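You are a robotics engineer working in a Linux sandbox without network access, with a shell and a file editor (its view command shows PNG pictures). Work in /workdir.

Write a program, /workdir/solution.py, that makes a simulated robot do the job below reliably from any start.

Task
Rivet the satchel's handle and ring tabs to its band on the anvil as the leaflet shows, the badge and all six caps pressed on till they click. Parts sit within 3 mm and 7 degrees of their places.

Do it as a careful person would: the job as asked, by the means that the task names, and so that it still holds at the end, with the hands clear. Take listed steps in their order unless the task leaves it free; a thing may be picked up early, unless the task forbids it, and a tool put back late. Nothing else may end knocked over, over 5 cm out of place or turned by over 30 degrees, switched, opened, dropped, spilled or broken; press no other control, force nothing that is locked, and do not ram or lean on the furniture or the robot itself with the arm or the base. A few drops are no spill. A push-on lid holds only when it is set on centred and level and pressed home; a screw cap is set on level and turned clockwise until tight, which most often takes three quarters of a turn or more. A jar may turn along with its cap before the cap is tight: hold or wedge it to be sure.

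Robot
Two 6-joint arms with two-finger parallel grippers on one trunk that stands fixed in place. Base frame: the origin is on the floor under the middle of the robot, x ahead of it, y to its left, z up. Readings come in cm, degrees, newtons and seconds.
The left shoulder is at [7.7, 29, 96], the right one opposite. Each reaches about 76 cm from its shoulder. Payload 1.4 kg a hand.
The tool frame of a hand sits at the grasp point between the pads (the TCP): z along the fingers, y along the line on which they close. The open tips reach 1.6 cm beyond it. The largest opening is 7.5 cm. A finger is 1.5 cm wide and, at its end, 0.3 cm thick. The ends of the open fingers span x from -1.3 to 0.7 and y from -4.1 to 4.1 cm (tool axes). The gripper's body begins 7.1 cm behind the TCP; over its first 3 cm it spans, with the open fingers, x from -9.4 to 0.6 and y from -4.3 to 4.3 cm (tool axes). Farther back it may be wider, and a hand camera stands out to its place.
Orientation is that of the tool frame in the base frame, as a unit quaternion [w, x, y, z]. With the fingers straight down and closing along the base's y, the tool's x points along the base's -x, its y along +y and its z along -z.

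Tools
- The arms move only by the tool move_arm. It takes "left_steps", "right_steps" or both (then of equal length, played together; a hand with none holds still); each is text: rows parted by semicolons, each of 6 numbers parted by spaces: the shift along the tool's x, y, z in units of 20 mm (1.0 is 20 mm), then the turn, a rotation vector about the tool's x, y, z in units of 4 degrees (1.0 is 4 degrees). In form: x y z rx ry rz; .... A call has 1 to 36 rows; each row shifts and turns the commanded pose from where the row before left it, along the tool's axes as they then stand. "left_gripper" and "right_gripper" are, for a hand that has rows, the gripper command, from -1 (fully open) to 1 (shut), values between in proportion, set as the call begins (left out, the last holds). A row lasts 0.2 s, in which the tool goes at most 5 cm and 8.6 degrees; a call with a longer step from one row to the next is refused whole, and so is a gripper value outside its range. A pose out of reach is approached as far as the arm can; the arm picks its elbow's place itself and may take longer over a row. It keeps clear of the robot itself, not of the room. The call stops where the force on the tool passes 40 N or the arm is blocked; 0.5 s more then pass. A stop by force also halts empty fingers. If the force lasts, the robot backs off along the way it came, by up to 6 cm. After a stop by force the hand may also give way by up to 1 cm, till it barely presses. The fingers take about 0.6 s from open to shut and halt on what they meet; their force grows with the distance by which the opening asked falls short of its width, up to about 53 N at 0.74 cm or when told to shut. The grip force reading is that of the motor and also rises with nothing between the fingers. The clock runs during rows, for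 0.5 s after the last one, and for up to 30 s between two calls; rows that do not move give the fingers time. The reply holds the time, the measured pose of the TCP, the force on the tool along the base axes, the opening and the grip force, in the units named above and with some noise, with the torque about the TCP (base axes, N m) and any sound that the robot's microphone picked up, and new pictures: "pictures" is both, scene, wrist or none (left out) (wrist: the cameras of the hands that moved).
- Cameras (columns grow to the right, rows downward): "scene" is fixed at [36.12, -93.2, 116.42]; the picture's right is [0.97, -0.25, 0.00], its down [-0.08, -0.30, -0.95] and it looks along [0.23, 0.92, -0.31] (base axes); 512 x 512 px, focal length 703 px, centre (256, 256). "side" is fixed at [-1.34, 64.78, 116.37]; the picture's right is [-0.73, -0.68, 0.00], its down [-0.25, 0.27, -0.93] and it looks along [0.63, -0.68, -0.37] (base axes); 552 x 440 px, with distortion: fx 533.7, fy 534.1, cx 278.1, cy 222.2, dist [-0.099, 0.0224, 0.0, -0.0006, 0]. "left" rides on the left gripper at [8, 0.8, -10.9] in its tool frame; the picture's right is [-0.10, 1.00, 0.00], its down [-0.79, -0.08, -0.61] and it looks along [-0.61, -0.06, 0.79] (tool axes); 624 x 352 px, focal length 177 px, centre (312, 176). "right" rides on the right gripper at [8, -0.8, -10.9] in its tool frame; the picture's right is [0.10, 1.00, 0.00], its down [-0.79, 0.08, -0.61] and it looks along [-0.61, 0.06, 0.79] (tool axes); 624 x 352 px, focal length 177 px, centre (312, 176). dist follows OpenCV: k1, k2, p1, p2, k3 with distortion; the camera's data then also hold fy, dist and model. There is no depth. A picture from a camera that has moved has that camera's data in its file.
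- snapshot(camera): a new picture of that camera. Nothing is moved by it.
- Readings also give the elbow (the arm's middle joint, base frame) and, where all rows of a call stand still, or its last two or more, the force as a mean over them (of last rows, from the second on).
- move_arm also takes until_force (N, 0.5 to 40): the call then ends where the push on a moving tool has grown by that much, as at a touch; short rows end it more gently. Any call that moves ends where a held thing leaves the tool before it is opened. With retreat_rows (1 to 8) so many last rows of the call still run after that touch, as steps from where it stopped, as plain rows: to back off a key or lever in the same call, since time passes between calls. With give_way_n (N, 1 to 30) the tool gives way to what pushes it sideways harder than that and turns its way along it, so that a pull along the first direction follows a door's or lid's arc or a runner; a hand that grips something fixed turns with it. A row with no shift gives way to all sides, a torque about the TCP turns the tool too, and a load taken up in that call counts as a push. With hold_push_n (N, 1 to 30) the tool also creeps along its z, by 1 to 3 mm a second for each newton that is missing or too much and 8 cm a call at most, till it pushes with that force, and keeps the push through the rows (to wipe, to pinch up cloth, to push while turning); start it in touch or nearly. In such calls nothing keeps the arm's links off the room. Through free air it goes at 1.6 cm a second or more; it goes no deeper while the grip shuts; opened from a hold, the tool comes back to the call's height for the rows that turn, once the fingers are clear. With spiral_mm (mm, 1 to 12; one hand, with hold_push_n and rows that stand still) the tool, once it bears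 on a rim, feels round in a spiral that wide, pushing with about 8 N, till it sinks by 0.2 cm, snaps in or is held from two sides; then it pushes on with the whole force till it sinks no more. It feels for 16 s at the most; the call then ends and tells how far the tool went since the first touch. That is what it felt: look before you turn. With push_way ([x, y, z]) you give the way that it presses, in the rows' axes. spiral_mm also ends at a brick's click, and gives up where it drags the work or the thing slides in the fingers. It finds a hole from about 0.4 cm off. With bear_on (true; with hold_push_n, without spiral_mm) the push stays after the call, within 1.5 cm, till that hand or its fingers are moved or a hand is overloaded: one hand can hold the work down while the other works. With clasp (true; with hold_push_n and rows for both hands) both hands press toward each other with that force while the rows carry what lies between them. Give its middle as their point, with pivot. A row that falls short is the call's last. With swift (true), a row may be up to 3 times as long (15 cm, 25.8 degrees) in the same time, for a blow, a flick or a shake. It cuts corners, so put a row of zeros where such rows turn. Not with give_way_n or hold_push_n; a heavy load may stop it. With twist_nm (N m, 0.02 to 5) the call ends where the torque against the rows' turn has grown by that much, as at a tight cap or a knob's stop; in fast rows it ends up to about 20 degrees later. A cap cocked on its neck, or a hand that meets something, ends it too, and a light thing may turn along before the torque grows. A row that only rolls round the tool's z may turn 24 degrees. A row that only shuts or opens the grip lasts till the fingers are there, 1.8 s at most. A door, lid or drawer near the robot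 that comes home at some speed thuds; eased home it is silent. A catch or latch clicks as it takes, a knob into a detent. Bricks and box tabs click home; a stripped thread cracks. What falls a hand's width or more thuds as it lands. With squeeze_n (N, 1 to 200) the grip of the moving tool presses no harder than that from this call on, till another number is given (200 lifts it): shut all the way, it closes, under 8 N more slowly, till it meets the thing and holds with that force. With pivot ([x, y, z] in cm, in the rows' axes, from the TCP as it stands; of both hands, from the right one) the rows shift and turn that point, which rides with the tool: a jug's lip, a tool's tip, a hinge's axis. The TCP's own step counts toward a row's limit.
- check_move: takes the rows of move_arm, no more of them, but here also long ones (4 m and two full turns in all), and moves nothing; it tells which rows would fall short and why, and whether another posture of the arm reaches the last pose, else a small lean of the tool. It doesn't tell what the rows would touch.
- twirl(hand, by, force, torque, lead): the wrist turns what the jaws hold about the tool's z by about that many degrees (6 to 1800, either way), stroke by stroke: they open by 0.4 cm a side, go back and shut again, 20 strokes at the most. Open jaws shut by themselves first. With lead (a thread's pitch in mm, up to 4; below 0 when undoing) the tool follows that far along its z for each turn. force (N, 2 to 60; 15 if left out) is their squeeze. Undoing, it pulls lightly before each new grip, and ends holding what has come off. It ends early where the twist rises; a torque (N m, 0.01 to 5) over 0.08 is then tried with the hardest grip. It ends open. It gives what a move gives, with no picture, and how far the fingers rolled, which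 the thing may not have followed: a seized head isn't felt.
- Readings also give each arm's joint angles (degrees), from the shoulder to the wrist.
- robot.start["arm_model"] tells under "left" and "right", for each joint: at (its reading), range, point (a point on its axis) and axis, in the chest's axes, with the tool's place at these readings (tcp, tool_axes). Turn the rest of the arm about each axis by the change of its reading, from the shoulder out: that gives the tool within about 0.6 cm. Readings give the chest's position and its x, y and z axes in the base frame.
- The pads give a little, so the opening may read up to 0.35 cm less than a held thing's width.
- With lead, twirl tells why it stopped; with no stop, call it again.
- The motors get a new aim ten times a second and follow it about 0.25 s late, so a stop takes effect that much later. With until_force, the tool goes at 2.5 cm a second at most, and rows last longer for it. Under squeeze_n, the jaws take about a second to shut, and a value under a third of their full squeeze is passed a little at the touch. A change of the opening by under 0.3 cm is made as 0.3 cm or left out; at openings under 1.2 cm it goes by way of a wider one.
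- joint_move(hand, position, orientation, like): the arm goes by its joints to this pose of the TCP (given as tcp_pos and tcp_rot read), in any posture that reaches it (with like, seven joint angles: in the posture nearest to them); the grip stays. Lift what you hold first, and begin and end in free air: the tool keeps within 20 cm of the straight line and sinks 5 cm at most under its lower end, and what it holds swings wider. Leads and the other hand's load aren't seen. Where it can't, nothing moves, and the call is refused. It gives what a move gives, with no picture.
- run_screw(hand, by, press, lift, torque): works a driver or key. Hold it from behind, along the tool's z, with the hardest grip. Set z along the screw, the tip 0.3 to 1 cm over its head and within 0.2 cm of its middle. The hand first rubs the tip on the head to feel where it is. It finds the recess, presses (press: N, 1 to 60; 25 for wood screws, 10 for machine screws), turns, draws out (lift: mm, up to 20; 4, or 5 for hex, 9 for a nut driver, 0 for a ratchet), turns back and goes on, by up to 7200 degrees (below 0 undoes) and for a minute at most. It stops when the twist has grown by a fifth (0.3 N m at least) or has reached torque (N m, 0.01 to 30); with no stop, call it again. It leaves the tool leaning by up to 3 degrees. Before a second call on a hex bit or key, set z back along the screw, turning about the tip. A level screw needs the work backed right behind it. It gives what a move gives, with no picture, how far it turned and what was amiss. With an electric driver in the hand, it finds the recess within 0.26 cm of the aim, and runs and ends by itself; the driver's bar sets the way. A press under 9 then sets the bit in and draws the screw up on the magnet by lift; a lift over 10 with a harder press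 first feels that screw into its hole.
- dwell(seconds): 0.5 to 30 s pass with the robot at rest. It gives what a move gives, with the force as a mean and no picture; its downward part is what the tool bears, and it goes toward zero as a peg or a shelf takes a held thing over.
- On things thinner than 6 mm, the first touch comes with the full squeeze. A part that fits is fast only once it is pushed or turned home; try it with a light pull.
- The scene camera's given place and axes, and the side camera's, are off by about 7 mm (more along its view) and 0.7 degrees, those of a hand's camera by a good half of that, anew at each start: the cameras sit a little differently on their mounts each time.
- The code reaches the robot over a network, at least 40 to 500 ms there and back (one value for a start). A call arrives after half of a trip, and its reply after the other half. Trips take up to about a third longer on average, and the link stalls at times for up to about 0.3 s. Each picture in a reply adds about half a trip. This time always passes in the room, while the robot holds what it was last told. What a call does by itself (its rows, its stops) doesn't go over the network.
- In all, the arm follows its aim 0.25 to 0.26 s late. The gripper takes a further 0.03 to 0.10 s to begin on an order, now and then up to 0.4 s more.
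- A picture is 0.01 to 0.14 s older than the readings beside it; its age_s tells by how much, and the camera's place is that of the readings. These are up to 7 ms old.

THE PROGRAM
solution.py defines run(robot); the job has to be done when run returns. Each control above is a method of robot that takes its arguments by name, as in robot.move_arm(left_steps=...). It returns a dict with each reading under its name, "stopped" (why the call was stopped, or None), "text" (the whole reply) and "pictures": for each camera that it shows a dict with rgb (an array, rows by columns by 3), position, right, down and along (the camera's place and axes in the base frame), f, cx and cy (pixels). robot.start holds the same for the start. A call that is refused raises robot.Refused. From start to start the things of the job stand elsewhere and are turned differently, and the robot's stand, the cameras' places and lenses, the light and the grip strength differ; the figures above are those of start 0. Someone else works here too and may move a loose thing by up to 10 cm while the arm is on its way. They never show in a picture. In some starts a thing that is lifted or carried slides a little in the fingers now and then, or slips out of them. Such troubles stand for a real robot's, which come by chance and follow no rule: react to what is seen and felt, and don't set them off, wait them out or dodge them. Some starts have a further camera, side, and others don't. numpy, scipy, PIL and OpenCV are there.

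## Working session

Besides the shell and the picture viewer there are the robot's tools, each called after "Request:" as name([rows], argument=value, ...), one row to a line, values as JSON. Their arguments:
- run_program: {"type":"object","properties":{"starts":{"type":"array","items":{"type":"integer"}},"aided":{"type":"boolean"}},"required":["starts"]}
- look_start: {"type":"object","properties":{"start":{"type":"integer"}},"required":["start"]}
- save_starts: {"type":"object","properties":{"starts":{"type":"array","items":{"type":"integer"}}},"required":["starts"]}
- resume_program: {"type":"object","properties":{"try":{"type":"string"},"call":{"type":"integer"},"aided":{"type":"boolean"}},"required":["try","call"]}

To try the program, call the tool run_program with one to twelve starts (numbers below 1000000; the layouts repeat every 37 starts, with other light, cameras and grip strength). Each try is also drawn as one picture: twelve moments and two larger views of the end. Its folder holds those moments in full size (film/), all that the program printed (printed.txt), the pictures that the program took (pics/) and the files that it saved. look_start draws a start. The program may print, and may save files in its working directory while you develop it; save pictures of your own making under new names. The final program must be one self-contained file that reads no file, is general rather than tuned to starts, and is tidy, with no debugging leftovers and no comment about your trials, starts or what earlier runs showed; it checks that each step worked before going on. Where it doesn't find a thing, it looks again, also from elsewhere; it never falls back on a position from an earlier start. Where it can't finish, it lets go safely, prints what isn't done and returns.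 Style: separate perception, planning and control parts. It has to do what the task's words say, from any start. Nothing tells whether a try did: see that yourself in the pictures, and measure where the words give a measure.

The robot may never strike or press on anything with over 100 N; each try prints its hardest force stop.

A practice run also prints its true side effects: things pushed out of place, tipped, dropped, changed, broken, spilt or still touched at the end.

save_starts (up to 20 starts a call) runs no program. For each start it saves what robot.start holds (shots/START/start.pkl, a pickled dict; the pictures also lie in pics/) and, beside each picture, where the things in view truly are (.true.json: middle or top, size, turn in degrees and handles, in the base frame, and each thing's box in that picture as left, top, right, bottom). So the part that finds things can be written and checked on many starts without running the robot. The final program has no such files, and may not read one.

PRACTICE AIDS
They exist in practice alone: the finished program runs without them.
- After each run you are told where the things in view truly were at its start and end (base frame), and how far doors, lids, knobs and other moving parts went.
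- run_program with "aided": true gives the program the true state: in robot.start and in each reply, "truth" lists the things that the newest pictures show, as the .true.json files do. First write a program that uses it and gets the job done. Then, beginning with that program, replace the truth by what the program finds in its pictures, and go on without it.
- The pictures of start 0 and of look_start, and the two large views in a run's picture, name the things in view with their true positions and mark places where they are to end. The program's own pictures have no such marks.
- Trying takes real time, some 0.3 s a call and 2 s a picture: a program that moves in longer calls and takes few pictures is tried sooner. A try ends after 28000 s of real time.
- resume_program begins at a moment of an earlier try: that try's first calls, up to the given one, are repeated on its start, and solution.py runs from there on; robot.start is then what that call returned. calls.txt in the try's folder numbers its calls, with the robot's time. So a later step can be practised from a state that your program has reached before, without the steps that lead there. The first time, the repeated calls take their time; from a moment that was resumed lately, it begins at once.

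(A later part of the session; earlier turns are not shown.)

```bash
cd /workdir && cat src/21_shapes.py src/22_parts.py src/24_scene.py src/25_scene.py
```

```text
# A look names a channel, whether it is high (1), low (-1) or just different (0) inside an
# outline, and whether stitches run beside that.
Look = collections.namedtuple("Look", "channel sign stitched", defaults=[False])
LIGHT, DARK, GOLD, RED, ANY = Look("grey", 1), Look("grey", -1), Look("brass", 1), Look("red", 1), Look("rgb", 0)
BROWN, TAN = Look("grey", -1, True), Look("red", 1, True)


class Piece:
    """A convex piece of a shape; one with no look only hides things."""

    def __init__(self, corners, look=None, solid=True):
        self.corners, self.look = np.array(corners, float), look
        self.planes = np.unique(ConvexHull(self.corners).equations.round(6), axis=0) if solid else None

    def crossed(self, origin, points, margin):
        """How far along each sight line (1 is at the point) it enters the piece; inf if never."""
        gap = -(self.planes[:, :3] @ origin + self.planes[:, 3] - margin)
        rate = (points - origin) @ self.planes[:, :3].T
        share = gap / np.where(abs(rate) < 1e-9, 1e-9, rate)
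        enter = np.where(rate <= -1e-9, share, 0).max(1)
        return np.where(enter < np.where(rate > -1e-9, share, np.inf).min(1), enter, np.inf)


def prism(outline, *levels):
    return np.vstack([np.c_[outline, np.full(len(outline), level)] for level in levels])


def circle(radius, x=0.0, y=0.0, count=16):
    angles = np.arange(count) * 2 * np.pi / count
    return np.c_[np.cos(angles), np.sin(angles)] * radius + [x, y]


def rectangle(half_length, half_width, corner=0.0):
    signs = np.array([(1, 1), (-1, 1), (-1, -1), (1, -1)])
    centres = signs * [half_length - corner, half_width - corner]
    return np.vstack([circle(corner, *centre, count=16 if corner else 1) for centre in centres])


def turned(*profile):
    """The corners of a round piece, from (radius, height) pairs."""
    return np.vstack([prism(circle(radius), level) for radius, level in profile])


def outer_frame(view, body):
    return view.fingers @ body.pose if body.holder is view.eye else body.pose


def hidden_from(origin, points, bodies, margin=0.0):
    """Which of the points lie behind one of these standing bodies, as seen from the origin."""
    return np.any([np.zeros(len(points), bool),
                   *(body.shape.hides(body.pose, origin, points, margin) for body in bodies)], 0)


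def hidden(view, points, blockers, margin=0.0):
    """Which of the points lie behind one of the bodies."""
    result, origin = np.zeros(len(points), bool), view.camera[:3, 3]
    for blocker in blockers:
        if blocker.holder in (None, view.eye):
            result |= blocker.shape.hides(outer_frame(view, blocker), origin, points, margin)
    return result


def outline_samples(view, body, blockers=(), spacing=2.0):
    """Yields each look with the visible points of its outlines, their pixels and outward normals."""
    placed = outer_frame(view, body)
    to_camera = inverse(view.camera) @ placed
    origin = inverse(to_camera)[:3, 3]
    margin = 1.0 / view.scale(placed[:3, 3])
    blockers = [blocker for blocker in blockers if blocker is not body]
    for piece in body.shape.pieces:
        corners = np.maximum(piece.corners, (-np.inf, -np.inf, body.sunk))
        seen = apply(to_camera, corners)
        if piece.look is None or seen[:, 2].min() < 1.5:
            continue
        order = hull(view.pixels(seen))
        corners, seen = corners[order], seen[order]
        sides = np.roll(view.pixels(seen), -1, 0) - view.pixels(seen)
        lengths = np.maximum(norm(sides), 1e-6)
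        count = int(np.clip(lengths.sum() / spacing, 10, 700))
        run = (np.arange(count) + 0.5) / count * lengths.sum()
        side = np.searchsorted(np.cumsum(lengths), run)
        after = (side + 1) % len(corners)
        share = 1 - (np.cumsum(lengths)[side] - run) / lengths[side]
        share = share * seen[side, 2] / (share * seen[side, 2] + (1 - share) * seen[after, 2])
        points = corners[side] + share[:, None] * (corners[after] - corners[side])
        normals = unit(sides[side])[:, ::-1] * [1, -1]
        pixels = view.pixels(apply(to_camera, points))
        keep = np.all([sample(view.clear, pixels + step * normals, cv2.INTER_NEAREST) for step in (-2, 2)], 0)
        if piece.look == GOLD and norm(placed[:3, 3] - view.fingers[:3, 3]) < 6:
            hand = Body(gripper(round(view.opening, 1), False), view.fingers)
            beside = (pixels + step * normals for step in (-0.5, 1.8))
            depths = apply(to_camera, points)[:, 2:] + 0.3
            keep = ~np.any([hidden(view, view.camera[:3, 3] + view.rays(spots) * depths, [hand], 0.03)
                            for spots in beside], 0)
        for other in body.shape.solids:
            if other is not piece and keep.any():
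                if other.look == piece.look and piece.planes is not None:
                    keep &= np.isinf(other.crossed(origin, points, 0.5 * margin))
                else:
                    keep &= other.crossed(origin, points, -0.02) > 0.995
        if keep.any():
            nearer = points + 0.4 * unit(origin - points)
            keep &= ~hidden(view, apply(placed, nearer), blockers, min(margin, 0.12))
        if keep.any():
            yield piece.look, points[keep], pixels[keep], normals[keep]


def contrast(look, inside, outside):
    """How strongly pairs of samples of a channel show an outline with this look."""
    return np.maximum(look.sign * (inside - outside), 0) if look.sign else norm(inside - outside) / np.sqrt(3)


def trace(view, body, reach=2.0, blockers=(), noise=0.6):
    """Finds the body's outlines within about reach pixels of where its pose puts them."""
    steps = np.arange(-np.ceil(reach + 2.5), np.ceil(reach + 2.5) + 0.1, 0.5)
    found = [(np.zeros((0, 3)), np.zeros((0, 2)), np.zeros((0, 2)), np.zeros(0))]
    for look, points, pixels, normals in outline_samples(view, body, blockers):
        spots = pixels[:, None] + steps[:, None] * normals[:, None]
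        sideways = normals[:, None, ::-1] * [0.7, -0.7]
        profile = sum(view.values(look.channel, spots + k * sideways, look.stitched) for k in (-1, 0, 1)) / 3
        change = contrast(look, profile[:, :-3], profile[:, 3:])
        offsets = (steps[:-3] + steps[3:]) / 2
        peak = np.argmax(change * np.exp(-0.5 * (offsets / reach) ** 2) * (abs(offsets) <= reach + 0.5), 1)
        near = abs(offsets - offsets[peak, None]) <= 1.6
        strength = np.max(change * near, 1) + 1e-6
        weight = np.maximum(change - 0.5 * strength[:, None], 0) * near + 1e-9
        shift = weight @ offsets / weight.sum(1)
        found.append((points, normals, pixels + shift[:, None] * normals,
                      np.where(strength > 0.04, noise * np.hypot(1, 0.08 / strength), np.inf)))
    return Sighting(view, body, *map(np.concatenate, zip(*found)))


def match_of(sightings, fewest=8):
    """The share of the outlines that was found where the body's pose puts them; less if too few points show."""
    return sum(sighting.hits().sum() for sighting in sightings) / max(sum(len(s.points) for s in sightings), fewest)


def belies(view, body, blockers, enough):
    """Whether a view should show enough points of the body's outlines, and most are not there."""
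    sighting = trace(view, body, 1.5, blockers)
    print('  belies', len(sighting.points), '%.2f' % match_of([sighting]))  #D
    return len(sighting.points) > enough and match_of([sighting]) < 0.4


def least_match(sightings, body):
    """As match_of, but of the outlines that fix the body along its x or its y, whichever do worse."""
    weights = np.vstack([(sighting.linearise()[2][:, :3] @ body.pose[:3, :2]) ** 2 for sighting in sightings])
    hits = np.concatenate([sighting.hits() for sighting in sightings])
    return np.min(hits @ weights / np.maximum(weights.sum(0), 1e-9))


def edge_points(corners, spacing=0.3):
    """Points along the edges of a convex piece."""
    solid = ConvexHull(corners)
    points = [corners[solid.vertices]]
    for face, (triangle, neighbours) in enumerate(zip(solid.simplices, solid.neighbors)):
        for opposite, other in enumerate(neighbours):
            if face < other and solid.equations[face, :3] @ solid.equations[other, :3] < 0.999:
                start, end = corners[np.delete(triangle, opposite)]
                points.append(np.linspace(start, end, int(norm(end - start) / spacing) + 2)[1:-1])
    points = np.vstack(points)
    return points[np.unique((points / (0.7 * spacing)).round(), axis=0, return_index=True)[1]]


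class Shape:
    """The convex pieces of a kind of thing, in its own frame."""

    def __init__(self, name, pieces):
        self.name, self.pieces = name, pieces
        self.solids = [piece for piece in pieces if piece.planes is not None]
        self.corners = np.vstack([piece.corners for piece in pieces])
        self.outermost = self.corners[ConvexHull(self.corners).vertices]
        self.middle = (self.corners.min(0) + self.corners.max(0)) / 2
        self.radius = norm(self.corners - self.middle).max()
        self.edges = np.vstack([edge_points(piece.corners) for piece in self.solids])

    def hides(self, placed, origin, points, margin):
        """Which of the points lie behind the shape at this pose, as seen from the origin."""
        start, ends = apply(inverse(placed), origin), apply(inverse(placed), points)
        if norm(np.cross(unit(ends - start), self.middle - start)).min() > self.radius + margin:
            return np.zeros(len(points), bool)
        return np.any([piece.crossed(start, ends, margin) < 1 for piece in self.solids], 0)

    def distance(self, points):
        """Roughly how far the nearest of the points is from the shape; below zero inside it."""
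        points = points[np.all((points > self.corners.min(0) - 1.5) & (points < self.corners.max(0) + 1.5), 1)]
        return min((points @ piece.planes[:, :3].T + piece.planes[:, 3]).max(1).min(initial=1.5)
                   for piece in self.solids)


def resting(shape, turn):
    """The pose at which a shape that is turned like this has its middle over the origin and touches its level."""
    corners = apply(turn, shape.outermost)
    return shifted(turn, -np.r_[apply(turn, shape.middle)[:2], corners[:, 2].min()])


def holes(places, radius, level, look):
    return [Piece(prism(circle(radius, x), level), look, solid=False) for x in places]


def tube(path, radii, look):
    """A bent tube along a path in the x-z plane."""
    normals = unit(np.gradient(path, axis=0, edge_order=2)) @ [[0, 0, 1], [-1, 0, 0]]
    rings = [(x, 0, z) + circle(radius, count=12) @ [Y, normal]
             for (x, z), normal, radius in zip(path, normals, radii)]
    return [Piece(np.vstack(pair), look) for pair in zip(rings, rings[1:])]


# The things of the job, each with its origin in the middle of its underside.
POST_PLACES = np.array([-12.1, -9.6, -7.5, 7.5, 9.6, 12.1])  # along the anvil
ANVIL_PLATE, ANVIL_TOP, BLOCK_TOP, RACK_TOP, STAND_TOP = 0.8, 2.6, 1.2, 2.0, 1.4
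DIMPLE_DEPTH, POST_HEAD, POST_LENGTH, PIN_LENGTH = 0.2, 0.15, 1.55, 0.3
STRIP_THICKNESS, BAND_THICKNESS, FOOT_THICKNESS = 0.15, 0.3, 0.35
RING = 1.58  # from a tab's hole, which is its origin, to its ring

ANVIL = Shape("anvil", [
    Piece(prism(rectangle(14.87, 3.19, 0.1), 0, 0.6), DARK),
    Piece(prism(rectangle(14.09, 1.12), 0.6, 2.5)),
    Piece(prism(rectangle(14.09, 1.12, 0.15), 2.5), LIGHT, solid=False),
    *(Piece(prism(circle(0.36, x, y), 0.9), LIGHT, solid=False) for x in (-13.6, 13.6) for y in (-2.2, 2.2))])
BLOCK = Shape("rivet block", [Piece(prism(rectangle(6, 8, 0.2), 0, BLOCK_TOP), RED)])
RACK = Shape("rack", [
    Piece(prism(rectangle(8.9, 6.5), 0, 0.55), RED),
    *(Piece(prism(rectangle(0.45, 6.2) + (x, 0), 0.55, RACK_TOP), ANY) for x in (-5.55, 5.55))])
STAND = Shape("badge stand", [
    Piece(prism(rectangle(2.41, 1.81), 0, 0.37), RED), Piece(prism(rectangle(0.6, 0.5), 0.37, STAND_TOP))])
STRIP = Shape("strip", [
    Piece(prism(rectangle(13.4, 1.39, 0.6), 0, STRIP_THICKNESS), ANY),
    *holes(POST_PLACES, 0.285, STRIP_THICKNESS, ANY)])
BAND = Shape("band", [
    Piece(prism(rectangle(14.2, 2.03, 1.05), 0, BAND_THICKNESS), TAN),
    *holes(POST_PLACES, 0.28, BAND_THICKNESS, DARK), *holes((-1.1, 1.1), 0.2, BAND_THICKNESS, DARK)])
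BADGE = Shape("badge", [
    Piece(np.vstack([prism(circle(1, count=24) * (1.98, 0.89), 0, 0.38), prism(circle(1, count=24) * (1.7, 0.7), 0.55)])),
    Piece(prism(circle(1, count=4) * (1.33, 0.525), 0.56), DARK, solid=False),
    *(Piece(prism(circle(0.12, x, count=6), -PIN_LENGTH, 0)) for x in (-1.1, 1.1))])
# The badge's brass mirrors the band, so that its outline is of use only where nothing better shows.
OUTLINED_BADGE = Shape("badge", [Piece(BADGE.pieces[0].corners, GOLD), *BADGE.pieces[1:]])
POST = Shape("post", [
    Piece(turned((0.53, 0), (0.53, POST_HEAD)), GOLD),
    Piece(turned((0.18, 0.05), (0.18, 1.36), (0.11, POST_LENGTH)), GOLD)])
CAP = Shape("cap", [Piece(turned((0.57, 0), (0.57, 0.65), (0.48, 0.8), (0.3, 0.89), (0.05, 0.93)), GOLD)])
ROUND, SMALL = (POST, CAP), (POST, CAP, BADGE)


def handle_pieces():
    run = np.linspace(-1, 1, 15)
    swell = np.cos(run * np.pi / 2)
    path = np.c_[6.26 * run + 0.49 * np.sin(run * np.pi), 4.46 * swell]
    feet = [Piece(prism(rectangle(2.49, 1.17, 0.6) + (x, 0), 0, FOOT_THICKNESS), BROWN) for x in (-8.09, 8.09)]
    return [*feet, *holes(POST_PLACES[1:5], 0.28, FOOT_THICKNESS, ANY), *tube(path, 0.475 + 0.385 * swell, BROWN)]


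def tab_pieces():
    bow = np.radians(np.linspace(0, 180, 9))
    path = np.vstack([(1.33, 0.41), np.c_[1.33 * np.cos(bow), 1.53 + 1.3 * np.sin(bow)], (-1.33, 0.41)])
    ring = [Piece(apply(pose(RING * X, 90 * Z), piece.corners), GOLD) for piece in tube(path, [0.17] * 11, GOLD)]
    roll = Piece(apply(pose((RING, 0, 0.43), 90 * X), prism(circle(0.43), -1, 1)), BROWN)
    plate = Piece(prism(rectangle(1.26, 1.0, 0.4) + (0.34, 0), 0, FOOT_THICKNESS), BROWN)
    return [plate, *holes([0], 0.28, FOOT_THICKNESS, ANY), roll, *ring]


TALL = HANDLE, TAB = Shape("handle", handle_pieces()), Shape("ring tab", tab_pieces())


@functools.cache
def gripper(opening, with_camera=True):
    """The gripper in the tool frame."""
    body = list(itertools.product((-9.4, 1.0), (-4.6, 4.6), (-7.1, -16)))
    camera = list(itertools.product((7.6, 10.0), (-2.0, 2.0), (-10.4, -13.6)))
    return Shape("gripper", [Piece(corners) for corners in finger_solids(opening) + [body] + [camera] * with_camera])


def filled(hand):
    """A gripper with the room between its fingers counted as part of it."""
    *fingers, body, camera = hand.pieces
    return Shape(hand.name, [Piece(np.vstack([a.corners, b.corners])) for a, b in zip(fingers[::2], fingers[1::2])]
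                 + [body, camera])


LOOKING = 5.0  # the opening of a hand that only looks
LOOKING_HAND = filled(gripper(LOOKING))


def fit_fingers(eye, views):
    """Finds where the fingers are in the camera's axes, from their dark outlines."""
    fingers = Body(None, np.eye(4), [0.4] * 3 + [0.25] * 3)
    fingers.holder = eye
    for reach in (10, 6, 3, 2, 1.5):
        sightings = []
        for view in views:
            view.clear = np.ones_like(view.clear)
            fingers.shape = Shape("fingers", [Piece(solid, DARK) for solid in finger_solids(view.opening)[:4]])
            sightings.append(trace(view, fingers, reach))
            sightings[-1].noise = np.where(sightings[-1].points[:, 2] > -3, sightings[-1].noise, np.inf)
        adjust(sightings, [fingers], tolerance=reach / 2.5)
    eye.grip = eye.grip @ fingers.pose
    for view in views:
        view.update()
        view.balance()


class Scene:
    """What is known to be where: fixtures, loose parts, and the parts already in their places."""

    def __init__(self):
        self.anvil = None
        self.fixtures, self.loose, self.placed = [], [], []
        self.hints = []  # places where a missing part may be
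        self.ghosts = {}  # small parts that a close look has not borne out, with their scores

    @property
    def bench(self):
        """The frame of the table: under the anvil's middle, x away from the front edge, y along the anvil."""
        return self.anvil.pose @ pose(turn=-90 * Z)

    def bodies(self, *excepted):
        return [body for body in self.fixtures + self.loose + self.placed if body not in excepted]

    def standing(self, *excepted):
        return [body for body in self.bodies(*excepted) if body.holder is None]

    def supports(self):
        """The things on which a small part may lie."""
        return [self.anvil] + [body for body in self.standing() if body.shape in (BLOCK, RACK, STRIP, BAND)]

    def top(self):
        """The height that nothing on the table reaches, also if a large part has gone astray."""
        return max(TABLE + (8 if self.lacks_tall() else 4), *(body.top for body in self.standing()))

    def lacks_tall(self):
        return any(self.missing(shape) for shape in (HANDLE, STRIP, BAND))

    def count(self, *shapes):
        return sum(body.shape in shapes for body in self.loose + self.placed)

    def missing(self, shape):
        return max(LARGE_PARTS.get(shape, [len(POST_PLACES)])[0] - self.count(shape), 0)

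    def complete(self):
        return not any(self.missing(shape) for shape in (*LARGE_PARTS, *ROUND))

    def doubtful(self):
        """The small parts that need a close look: a fallen badge, the caps, and all but the clear, upright posts."""
        return [body for body in self.loose if body.certainty < (
            0.8 if body.shape is POST and tilt_of(body.pose) < 35 and self.count(POST) <= len(POST_PLACES) else np.inf)]

    def forget(self, body):
        for bodies in (self.loose, self.placed):
            if body in bodies:
                bodies.remove(body)

    def on_anvil(self, along=0.0, height=0.0, yaw=0.0):
        return self.anvil.pose @ pose((along, 0, ANVIL_TOP + height), yaw * Z)


class Watch:
    """The views of one approach, fitted together with everything that they show."""

    def __init__(self, scene, unsure=()):
        self.scene, self.views, self.sightings = scene, [], []
        self.free = scene.standing(scene.anvil, *unsure)
        for body in self.free:
            body.expect((0.12, 0.12, 0, 0, 0, 0 if body.shape in ROUND else 0.4))

    def add(self, view):
        blockers = self.scene.bodies()
        shown = [self.scene.anvil] + [
            body for body in self.free if body.holder is None and (
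                body.shape.radius > 5 or view.shows(body.place) and view.scale(body.place) > 5.5)]
        self.views.append(view)
        for reach in (3, 2, 1.5):
            fresh = [trace(view, body, reach, blockers) for body in shown]
            fresh = [s for s in fresh if np.isfinite(s.noise).sum() > max(0.4 * len(s.points), 2)]
            shown = [sighting.body for sighting in fresh]
            seen = [body for body in self.free if any(s.body is body for s in self.sightings + fresh)]
            adjust(self.sightings + fresh, seen, self.views, tolerance=reach / 2.5)
        self.sightings += fresh
        for body in seen:
            if body not in self.scene.placed:
                body.pose = body.guess
        return view
```

```bash
cd /workdir && sed -n 78,135p src/30_plan.py; cat src/23_find.py
```

```text
def corner_drop(pad_x, tilt):
    """How far the lowest corner of tilted fingertips is below this point of their ends."""
    return np.max((TIP_CORNERS - pad_x) * np.sin(np.radians(tilt)))


def pinch_down_to(level, along, yaw, tilt, lean=0.0, pad_x=None):
    """The pose of fingers whose lowest corner is on this level, beside the given x."""
    pad_x = np.interp(tilt, (-15, 5, 35, 50), (0.0, 0.35, 0.35, 0.6)) if pad_x is None else pad_x
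    return pinch((along, 0, level + corner_drop(pad_x, tilt)), yaw, tilt, pad_x, 0, lean)


def tilt_cost(tilt, best=5):
    return ((tilt - best) / 30) ** 2 + max(tilt - 45, -20 - tilt, 0) / 3


@functools.cache
def grasps_of(shape):
    """The ways to hold a part for putting it in its place."""
    tilts = np.r_[-34, -30:51:5, 53]
    if shape is POST:
        return [Grasp(pinch_down_to(level, 0, yaw, tilt), 0.36, 1.8, cost + tilt_cost(tilt))
                for yaw in ALL_ROUND for tilt in tilts for level, cost in ((0.75, 0), (1.05, 5))]
    if shape is CAP:
        return ([Grasp(pinch_down_to(0.14, 0, yaw, tilt), 1.14, 2.3, tilt_cost(tilt, PRESSING_TILT))
                 for yaw in ALL_ROUND for tilt in tilts]
                + [Grasp(pinch_down_to(0.1, 0, yaw, tilt, 0, pad_x), 1.14, 1.9, 3 + tilt_cost(tilt))
                   for yaw in ALL_ROUND for tilt, pad_x in ((20, -0.4), (30, -0.15), (40, 0.05), (50, 0.35))])
    if shape in (STRIP, BAND):
        width = np.ptp(shape.corners[:, 1])
        overhanging = [(-0.45 - 0.03 * abs(lean), lean, abs(lean) / 2) for lean in (0, -7, 7, -14, 14)]
        return [Grasp(pinch_down_to(level, along, yaw, tilt, lean), width, width + 1.4,
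                      cost + tilt_cost(tilt) + max(tilt - 30, 0) / 5 + (along / 5) ** 2)
                for yaw in (0, 180) for tilt in tilts[4:-1] for along in np.arange(-11, 11.1)
                for level, lean, cost in [*overhanging, (0.0, 0, 25)]]
    if shape is HANDLE:
        return [Grasp(pinch((0, 0, 4.46), yaw, tilt, 0, 0.9, lean), 1.72, 3.6, tilt_cost(tilt) + (lean / 20) ** 2)
                for yaw in (0, 180) for tilt in tilts for lean in np.arange(-60, 61, 7.5)]
    if shape is TAB:
        return ([Grasp(pinch((RING, 0, 1.7), yaw, tilt, 0.1), 0.34, 1.8, tilt_cost(tilt))
                 for yaw in (-90, 90) for tilt in tilts]
                + [Grasp(pinch_down_to(0.45, RING, yaw, tilt), 3.0, 4.4, 4 + tilt_cost(tilt))
                   for yaw in (0, 180) for tilt in tilts])
    return [Grasp(pinch_down_to(0.27, 0, yaw, tilt, 0, np.interp(tilt, (-15, 15), (-0.37, 0.55))),
                  width, width + 1.4, cost + tilt_cost(tilt))
            for yaws, width, cost in (((0, 180), 1.76, 0), ((-90, 90), 3.92, 15)) for yaw in yaws for tilt in tilts]


# The line about which a small part is turned upright: its direction, its height in the part, and its length there.
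AXLES = {POST: (Y, POST_HEAD / 2, 1.12), CAP: (Y, 0.42, 1.12), BADGE: (X, 0.19, 3.92)}


def fallen_grasps(body, turns=(-90, 90)):
    """The ways to hold a fallen small part; unless other turns are given, at the ends of its axle."""
    axle, height, width = AXLES[body.shape]
    middle = apply(body.pose, height * Z)
    rise = min(middle[2] - max(apply(body.pose, body.shape.corners)[:, 2].min(), TABLE) - 0.12, 0.48)
    grasps = []
    for turn, tilt in itertools.product(turns, range(-33, 52, 6)):


def ramp(values, low, high):
    return np.clip((values - low) / (high - low), 0, 1)


# How much colours, given by their channels, look like a material, from 0 to 1.
MATERIALS = {
    "light": lambda c: ramp(c("grey"), 0, 1.1),
    "gold": lambda c: ramp(c("gold"), 0.08, 0.3),
    "brown": lambda c: ramp(c("gold"), -0.04, -0.15) * ramp(c("grey"), 0.75, 0.55) * ramp(c("red"), 0.03, 0.1),
    "orange": lambda c: ramp(c("red"), 0.16, 0.22) * ramp(c("grey"), 0.45, 0.65),
    "wood": lambda c: ramp(abs(c("red") - 0.13), 0.1, 0.04) * ramp(c("gold"), -0.15, -0.05),
    "green": lambda c: ramp(c("red"), 0.0, -0.12) * ramp(c("gold"), 0.05, 0.2),
    "grey": lambda c: ramp(abs(c("red")), 0.07, 0.03) * ramp(c("grey"), 0.5, 0.75),
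}


class Plan:
    """Looks down on the table: the views are laid out on a level of the bench, in cells of a fixed size."""

    def __init__(self, views, bench, screens=(), cell=0.2, low=(-27, -38), high=(30, 54)):
        self.views, self.bench, self.screens, self.cell, self.mosaics = views, bench, screens, cell, {}
        self.grid = np.stack(np.meshgrid(*(np.arange(a, b, cell) for a, b in zip(low, high))), -1)

    def mosaic(self, material, height):
        """How much each cell looks like the material. Near views count most, and those hardly in
        which a screen may hide the cell."""
        if (material, height) not in self.mosaics:
            points = apply(self.bench, np.dstack([self.grid, np.full(self.grid.shape[:2], height)]))
            total = weights = 0
            for view in self.views:
                pixels, trust = view.project(points), np.full_like(view.clear, 30)
                for body in self.screens:
                    for piece in body.shape.solids:
                        fill(trust, view.project(apply(body.pose, piece.corners)))
                weight = sample(view.clear * trust, pixels, cv2.INTER_NEAREST) * norm(points - view.camera[:3, 3]) ** -3.0
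                total = total + weight * MATERIALS[material](functools.partial(channel, view.values("rgb", pixels)))
                weights = weights + weight
            self.mosaics[material, height] = (total / np.maximum(weights, 1e-9)).astype(np.float32)
        return self.mosaics[material, height]

    def is_ours(self, place):
        """Whether a small part at this place belongs to the job, and not to the one beside it."""
        x, y, _ = apply(inverse(self.bench), place)
        return x > -23 and y < 33

    def peaks(self, material, height, least):
        """The places at this height that look more like the material than those round them, the best first."""
        likeness = cv2.GaussianBlur(self.mosaic(material, height), (0, 0), 0.8)
        tops = (likeness == cv2.dilate(likeness, np.ones((7, 7)))) & (likeness > least)
        cells = self.grid[tops][np.argsort(-likeness[tops])]
        return apply(self.bench, prism(cells, height))

    def kernel(self, yaw, inside, reach):
        """A patch turned by yaw that averages over the cells where inside(along, across) holds."""
        ticks = np.arange(-int(reach / self.cell), int(reach / self.cell) + 1) * self.cell
        turned = (ticks + 1j * ticks[:, None]) * np.exp(-1j * np.radians(yaw))
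        patch = inside(turned.real, turned.imag).astype(np.float32)
        return patch / patch.sum()

    def search(self, shape, level, count, known, stands=()):
        """The best (score, pose) pairs for a shape on this level, beside the known bodies and over the stands."""
        terms, yaws, reach = PATTERNS[shape]
        best, best_yaws = -np.inf, 0
        for yaw in yaws:
            scores = sum(weight * cv2.filter2D(self.mosaic(material, level + height), -1, self.kernel(yaw, inside, reach),
                                               borderType=cv2.BORDER_REPLICATE) for weight, material, height, inside in terms)
            best, best_yaws = np.maximum(best, scores), np.where(scores > best, yaw, best_yaws)
        taken = np.zeros(self.grid.shape[:2], np.uint8)
        for body in known:
            for piece in body.shape.solids:
                corners = apply(inverse(self.bench) @ body.pose, piece.corners)
                fill(taken, (corners[:, :2] - self.grid[0, 0]) / self.cell)
        best, found = best - cv2.dilate(taken, np.ones((9, 9))), []
        for stand in stands:
            best -= norm(self.grid - apply(inverse(self.bench), stand.place)[:2]) > stand.shape.radius
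        for _ in range(count):
            cell = np.unravel_index(best.argmax(), best.shape)
            found.append((best[cell], self.bench @ pose((*self.grid[cell], level), best_yaws[cell] * Z)))
            best[norm(self.grid - self.grid[cell]) < 2.5] = -np.inf
        return found


def box(half_length, half_width, x=0.0, y=0.0):
    return lambda along, across: (abs(along - x) < half_length) & (abs(across - y) < half_width)


def rim(inner, outer):
    return lambda along, across: box(*outer)(along, across) & ~box(*inner)(along, across)


def mirrored(inside):
    return lambda along, across: inside(abs(along), abs(across))


def round_posts(inner, outer):
    def inside(along, across):
        distance = np.hypot(abs(along[..., None] - POST_PLACES).min(-1), across)
        return (inner <= distance) & (distance < outer)
    return inside


# What each kind of thing looks like from above: its terms, each a weight, a material, a height
# and a region; the yaws at which it may stand; and how far the terms reach.
PATTERNS = {
    ANVIL: ([(1, "light", 2.6, box(13.5, 0.9)), (-2, "light", 0.8, rim((14.2, 1.3), (15, 2.9))),
             (1, "light", 0.8, rim((15.3, 3.3), (16.3, 4.3)))], np.arange(20, 161, 2), 17),
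    BLOCK: ([(1, "wood", 1.2, box(5.8, 7.8)), (-1, "wood", 1.2, rim((6.3, 8.3), (8, 10)))], np.arange(0, 180, 3), 13),
    BAND: ([(1, "orange", 0.3, box(14, 1.8)), (-1, "orange", 0.3, rim((14.4, 2.2), (15.6, 3.2)))],
           np.arange(-90, 90, 2), 16),
    STRIP: ([(-1, "light", 0.15, round_posts(0, 0.25)), (1, "light", 0.15, round_posts(0.45, 1.0)),
             (0.4, "grey", 0.15, box(13, 1.2)), (-0.3, "grey", 0.15, mirrored(box(8, 0.3, 0, 1.9)))],
            np.arange(-90, 90, 1.5), 14),
    HANDLE: ([(0.7, "brown", 0.3, mirrored(box(2.2, 1.0, 8.2))), (0.3, "brown", 4.6, box(2, 0.6)),
              (-0.7, "brown", 0.3, mirrored(lambda a, b: (a > 7) & rim((10.9, 1.5), (11.8, 2.4))(a, b)))],
             np.arange(0, 180, 3), 12.5),
    TAB: ([(0.6, "brown", 0.3, box(0.9, 0.9, 0.1)), (0.3, "gold", 2.7, box(0.2, 0.7, 1.6)),
           (0.3, "gold", 1.4, lambda a, b: box(0.2, 0.2, 1.6, 1.35)(a, abs(b))),
           (-0.6, "brown", 0.3, lambda a, b: (a < 0.8) & rim((1.2, 1.3), (1.8, 1.9))(a, b))], np.arange(0, 360, 10), 2.7),
    BADGE: ([(0.5, "green", 0.75, box(0.55, 0.25)), (0.5, "gold", 0.6, mirrored(box(0.3, 0.35, 1.4))),
             (-0.5, "gold", 0.6, rim((2.1, 1.1), (2.5, 1.7)))], np.arange(0, 180, 7.5), 3.1),
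}


def refine(body, views, blockers=(), reaches=(3, 2, 1.5), fewest=8):
    """Fits the body's pose to its outlines; returns the share of them that was found in place."""
    for reach in reaches:
        sightings = [trace(view, body, reach, blockers) for view in views]
        adjust(sightings, [body], tolerance=reach / 2.5)
    return match_of(sightings, fewest)


def refine_from(starts, body, views, blockers, spread, enough=0.75):
    """Fits the body's pose from each of the starts until one matches well; keeps the best."""
    best = (-1, None)
    for start in starts:
        body.pose = start
        body.expect(spread)
        best = max(best, (refine(body, views, blockers, (4, 3, 2, 1.5, 1.5)), body.pose), key=lambda pair: pair[0])
        if best[0] > enough:
            break
    body.pose = best[1]
    return best[0]


def likely_poses(body, views, blockers, poses, axes, count=3):
    """Yields those of the poses, each shifted by up to 1.2 cm along two axes, that suit the views best."""
    shifts = np.array(list(itertools.product(np.arange(-12, 13) / 10, repeat=2))) @ axes
    scores, shown = np.zeros((2, len(poses), len(shifts)))
    for view in views:
        placed = outer_frame(view, body)
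        inward = inverse(view.camera) @ placed @ inverse(body.pose)
        offsets = shifts @ inward[:3, :3].T
        for look, points, _, normals in outline_samples(view, body, blockers, spacing=2 + body.shape.radius / 4):
            steps = normals * np.maximum(0.06 * view.scale(apply(placed, points)), 1)[:, None]
            for k, each in enumerate(poses):
                pixels = view.pixels(apply(inward @ each, points) + offsets[:, None])
                inside, outside = (view.values(look.channel, pixels + k * steps, look.stitched) for k in (-1, 1))
                clear = sample(view.clear, pixels, cv2.INTER_NEAREST)
                scores[k] += np.sum(np.sqrt(ramp(contrast(look, inside, outside), 0.02, 0.3)) * clear, 1)
                shown[k] += clear.sum(1)
    scores = scores / np.maximum(shown, 0.7 * shown.max() + 1) - 0.03 * norm(shifts)
    for _ in range(count):
        k, j = np.unravel_index(scores.argmax(), scores.shape)
        scores[max(k - 2, 0):k + 3, norm(shifts - shifts[j]) < 0.35] = -np.inf
        yield shifted(poses[k], shifts[j])


def refit(body, match_at, poses, axes, views, blockers, doubt):
    """Fits the body's pose from where it was, or from a likely pose if that matches better by
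    more than the doubt; returns the match."""
    start = body.pose
    fits = [(match_at(start), body.pose)]
    if fits[0][0] < 1 - doubt:
        body.pose = start
        fits += [(match_at(each), body.pose) for each in list(likely_poses(body, views[:2], blockers, poses, axes))]
    match, body.pose = max(fits, key=lambda fit: fit[0] + doubt * (fit is fits[0]))
    body.fits = [round(float(f[0]), 2) for f in fits]  #D
    return match


def doubles(body, others):
    """Whether a post or cap has been fitted onto another one."""
    return body.shape in ROUND and any(
        other is not body and other.shape in ROUND and norm(other.middle - body.middle) < 0.6 for other in others)


def refind(body, views, blockers):
    """Fits the pose of a standing part anew, also if it has been nudged; returns how well that matches."""
    spins = body.shape in ROUND and tilt_of(body.pose) % 140 < 40
    sweep = 0 if spins else min(50 / body.shape.radius, 20)

    def match_at(start):
        body.pose = start
        body.expect((0.15, 0.15, 0.1 if body.shape in ROUND else 0.02, 0, 0, sweep / 6))
        match = refine(body, views, blockers, (4, 3, 2, 1.5)) * (not doubles(body, blockers))
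        return min(match, 0.2 + least_match([trace(view, body, 1.5, blockers) for view in views], body))

    poses = [nudged(body.pose, np.r_[0 * Z, turn * Z]) for turn in np.unique(np.linspace(-sweep, sweep, 15))]
    return refit(body, match_at, poses, np.array([X, Y]), views, blockers, 0.1)


PINCH = pose((0.1, 0, FINGER_END - 0.6))  # about where the pads hold a part


def track_shutting(body, view, blockers):
    """Fits the pose of a part that the fingers have just pushed into line, and that still stands."""
    if body.shape in ROUND:
        body.expect((0.1, 0.03, 0.06, 1, 2, 0))
    else:
        up = view.fingers[2, :3]
        ahead = unit(np.cross(Y, up))
        body.expect((0.1, 0.05, 0.01, 3 if body.shape in TALL else 0.3, 0.05, 1),
                    frame(PINCH[:3, 3], ahead, np.cross(up, ahead), up))
    refine(body, [view], blockers, (6, 4, 3, 2, 1.5) if body.shape in TALL else (3, 2, 1.5))


def track(body, view, blockers, first):
    """Fits the pose of a held part, also if it has turned between the fingers; it cannot have slid
    far from its first pose without dropping."""
    def slide():
        return apply(body.pose @ inverse(first), PINCH[:3, 3]) - PINCH[:3, 3]

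    def match_at(start):
        body.pose = start
        body.expect((0.1, 0.03, 0.06, 1, 2, 0) if body.shape in ROUND else
                    (0.04, 0.02, 0.02, 1.5 if body.shape in TALL else 0.3, 1.5, 0.3), None if body.shape in ROUND else PINCH)
        return refine(body, [view], blockers, (3, 2, 1.5)) - 0.3 * max(norm(slide()) - 0.3, 0)

    if body.shape in ROUND:
        start, match = body.pose, match_of([trace(view, body, 1.5, blockers)])
        body.fits = [round(float(match), 2), round(float(match_at(start)), 2)]  #D
        if match_at(start) < max(match + 0.3, 0.75):
            body.pose = start
        return
    turns = np.linspace(-1, 1, 21) * min(130 / body.shape.radius, 30)
    poses = [PINCH @ pose(turn=turn * Y) @ inverse(PINCH) @ shifted(body.pose, -slide()) for turn in turns]
    refit(body, match_at, poses, 0.6 * np.array([X, Z]), [view], blockers, 0.25)


def best_views(views, place, blockers, count, radius=0.55):
    """The views that show most of a small thing at this place, and largest."""
    probes = place + radius * np.array([X, -X, Y, -Y, Z, 0 * Z])
    merits = [np.mean(view.shows(probes) & ~hidden(view, probes, blockers)) ** 3 * view.scale(place)
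              if view.shows(place) else 0 for view in views]
    return [views[i] for i in np.argsort(merits)[::-1][:count] if merits[i] > 0.3 * max(merits)]


BORE_PROBES = np.array([prism(circle(0.42), 0), prism(circle(0.1), 0)])


def silhouette(view, body):
    """The pixels round a small body, and how much of each it covers."""
    middle = apply(body.pose, body.shape.middle)
    half = int(min(1.25 * view.scale(middle) * norm(view.rays(view.project(middle))) + 3, 60))
    corner = np.round(view.project(middle)) - half
    drawn = np.zeros((8 * half, 8 * half), np.uint8)
    for piece in body.shape.solids:
        fill(drawn, (view.project(apply(body.pose, piece.corners)) - corner + 0.5) * 4 - 0.5, 255)
    drawn = cv2.resize(drawn.astype(np.float32) / 255, None, None, 0.25, 0.25, cv2.INTER_AREA)
    return np.dstack(np.meshgrid(*[np.arange(2 * half)] * 2)) + corner, cv2.GaussianBlur(drawn, (0, 0), 0.8)


def bore_shows(view, cap):
    """How well a view should show a cap's bore, from 0 to 1."""
    facing = -unit(view.camera[:3, 3] - cap.place) @ cap.pose[:3, 2]
    return ramp(facing, 0.3, 0.55) * ramp(view.scale(cap.place), 6, 12) * view.shows(apply(cap.pose, BORE_PROBES)).all()


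def bore_darkness(view, cap, shift):
    """How much darker than most of the rim round it a cap's bore is."""
    rim, bore = view.values("grey", view.project(apply(cap.pose, BORE_PROBES)) + shift)
    return 1 - bore.min() / max(np.percentile(rim, 20), 0.05)


def open_pixels(view, place, level, blockers):
    """The mask of a view's pixels in which nothing is in front of a small part that rests on this level."""
    pixels = np.argwhere(view.clear)[:, ::-1]
    pixels = pixels[norm(pixels - view.project(place)) < 2.5 * view.scale(place)]
    mask, origin, rays = np.zeros_like(view.clear), view.camera[:3, 3], unit(view.rays(pixels))
    if len(pixels):
        depths = np.minimum(norm(place - origin) - 0.3, (level + 0.3 - origin[2]) / np.minimum(rays[:, 2], -1e-3))
        mask[pixels[:, 1], pixels[:, 0]] = ~hidden(view, origin + rays * depths[:, None], blockers, 0.06)
    return mask


def gold_match(body, masks, play=0.25):
    """How well a gold body explains the gold round it, from about 1 down, in views that are given
    with the masks of their open pixels; each view may be off by the play."""
    misfit = total = 1e-6
    evidence = 0
    for view, mask in masks.items():
        pixels, drawn = silhouette(view, body)
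        near, shift = cv2.dilate(drawn, np.ones((5, 5))) > 0.02, np.zeros(2)
        limit = play * view.scale(body.place)
        for step in (1, 1, 0):
            usable = sample(mask, pixels + shift) * near
            gold = ramp(view.values("gold", pixels + shift), 0.05, 0.43)
            seen, modelled = (np.tensordot(usable * each + 1e-9, pixels) / np.sum(usable * each + 1e-9)
                              for each in (gold, drawn))
            shift = np.clip(shift + step * (seen - modelled), -limit, limit)
        misfit, total = misfit + np.sum(usable * (gold - drawn) ** 2), total + np.sum(usable * drawn ** 2)
        sharpness = body.shape is CAP and bore_shows(view, body)
        if sharpness:
            evidence += sharpness * np.clip(0.6 * (bore_darkness(view, body, shift) - 0.1 - 0.16 * sharpness), -0.08, 0.12)
    return 1 - misfit / total + np.clip(evidence, -0.15, 0.15)


# Each way that a post or cap can rest: the turn of its axis from upright, the height of its
# origin, and the point of its axis that looks like its middle.
RESTS = [(POST, 0, 0.0, 0.45), (POST, 106, 0.53, 0.5), (CAP, 0, 0.0, 0.45), (CAP, 90, 0.6, 0.45),
         (CAP, 180, 0.95, 0.45)]


def identify(place, level, views, blockers, rests=RESTS):
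    """The post or cap, resting on this level, that best explains the gold at this place."""
    best, masks = (-np.inf, None), {view: open_pixels(view, place, level, blockers) for view in views}
    for shape, tilt, height, middle in rests:
        options = []
        for yaw in np.arange(0, 360, 22.5) if tilt % 180 else [0]:
            guess = pose(turn=yaw * Z) @ pose(turn=tilt * Y)
            guess[:3, 3] = *(place - middle * guess[:3, 2])[:2], level + height
            options.append(Body(shape, guess, (1, 1, 0.03, 0, 0, 20 * (tilt % 180 > 0))))
        body = max(options, key=lambda option: gold_match(option, masks))
        refine(body, views, blockers, (2, 1.5, 1.5))
        best = max(best, (gold_match(body, masks) - 0.015 * (tilt > 0), body), key=lambda pair: pair[0])
    return best


def badge_likeness(badge, views):
    """How green a badge's face is and how brassy its back, in the views that show them; from 0 to 1."""
    total, weights = 0, 0.01
    for view in views:
        facing = unit(view.camera[:3, 3] - badge.middle) @ badge.pose[:3, 2]
        probes = apply(badge.pose, prism(circle(1, count=8) * (0.6, 0.2), 0.56 * (facing > 0)))
        colours = functools.partial(channel, view.values("rgb", view.project(probes)))
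        green, gold = MATERIALS["green"](colours), MATERIALS["gold"](colours)
        total += facing ** 2 * np.mean(green if facing > 0 else gold * (1 - green))
        weights += facing ** 2
    return total / weights


def identify_badge(flat, views, blockers):
    """The badge, on its pins, its edge or its face, that best explains the views over this level pose."""
    views, options = best_views(views, flat[:3, 3] + 0.5 * Z, blockers, 5), [(0, flat)]
    for roll in (19, -19, 90, -90, 180) if len(views) > 1 else ():
        badge = Body(OUTLINED_BADGE, flat)
        starts = [flat @ shifted(resting(BADGE, pose(turn=roll * X)), rise * Z) for rise in (0, 0.45)]
        match = refine_from(starts, badge, views, blockers, (1, 1, 0.3, 8, 8, 8), 0.88)
        options.append((match + 0.7 * badge_likeness(badge, views) - 0.55, badge.pose))
        print('     roll', roll, badge.place, 'tilt %.0f match %.2f like %.2f' % (tilt_of(badge.pose), match, badge_likeness(badge, views)))  #D
    score, best = max(options, key=lambda pair: pair[0])
    return score, Body(BADGE, best @ pose(turn=180 * (best[2, 1] < 0) * Z))  # always rolled the same way round


def reidentify(body, views, blockers, supports):
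    """What a small part turns out to be in these views, and how well that explains them."""
    lowest, under = apply(body.pose, body.shape.corners)[:, 2].min(), level_at(body.middle, supports)
    level = under if -0.1 < lowest - under < 0.7 else lowest
    if body.shape is BADGE:
        return identify_badge(pose((*body.middle[:2], level), heading(body.pose[:3, 0]) * Z), views, blockers)
    return identify(triangulate(views, np.r_[apply(body.pose, 0.45 * Z)[:2], level + 0.45]), level, views, blockers)


def level_at(place, supports):
    """The height of the top of whatever lies under this place."""
    level = TABLE
    for body in supports:
        inward = inverse(body.pose)
        for piece in body.shape.solids:
            start, end = apply(inward, [(*place[:2], TABLE + 10), (*place[:2], TABLE)])
            level = max(level, TABLE + 10 * (1 - piece.crossed(start, end[None], 0)[0]))
    return TABLE + ANVIL_PLATE if abs(level - TABLE - 0.58) < 0.05 else level


def find_rivets(plan, supports, blockers, known):
    """The posts and caps that the plan shows besides the known ones; the surest first."""
    options = []
    for height in (0, 1.0, 2.1, 2.85):
        for place in plan.peaks("gold", height + 0.45, 0.22):
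            levels = (level_at(place + step, supports) for step in 0.45 * np.array([0 * X, X, -X, Y, -Y]))
            level = next((level for level in levels if abs(level - TABLE - height) < 0.45), None)
            place[2] = (level or 0) + 0.45
            if level is None or not plan.is_ours(place) or any(
                    body.shape.distance(apply(inverse(body.pose), [place])) < 0.35 for body in (*known, *blockers)):
                continue
            seeing = best_views(plan.views, place, blockers, 6)
            if len(seeing) > 1:
                place = triangulate(seeing, place)
                if np.percentile([view.values("gold", view.project(place)) for view in seeing], 30) > 0.14:
                    options.append(identify(place, level, seeing, blockers))
    found = []
    for score, body in sorted(options, key=lambda pair: -pair[0]):
        if score > 0.45 and all(norm((body.middle - other.middle)[:2]) > 0.95 for other in (*known, *found)):
            body.certainty = score
            found.append(body)
    print('rivets', [describe((b.certainty, b)) for b in found])  #D
    return found


def triangulate(views, place):
    """Moves a place on its level to the middle of the gold that the views show round it."""
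    ticks = np.linspace(-0.8, 0.8, 17)
    around = np.dstack([*np.meshgrid(ticks, ticks), np.zeros((17, 17))]).reshape(-1, 3)
    for _ in range(2):
        gold = np.mean([np.clip(view.values("gold", view.project(place + around)), 0, 0.4)
                        for view in views], 0)
        weight = np.maximum(gold - 0.5 * gold.max(), 0) + 1e-9
        place = place + weight @ around / weight.sum()
    return place
```

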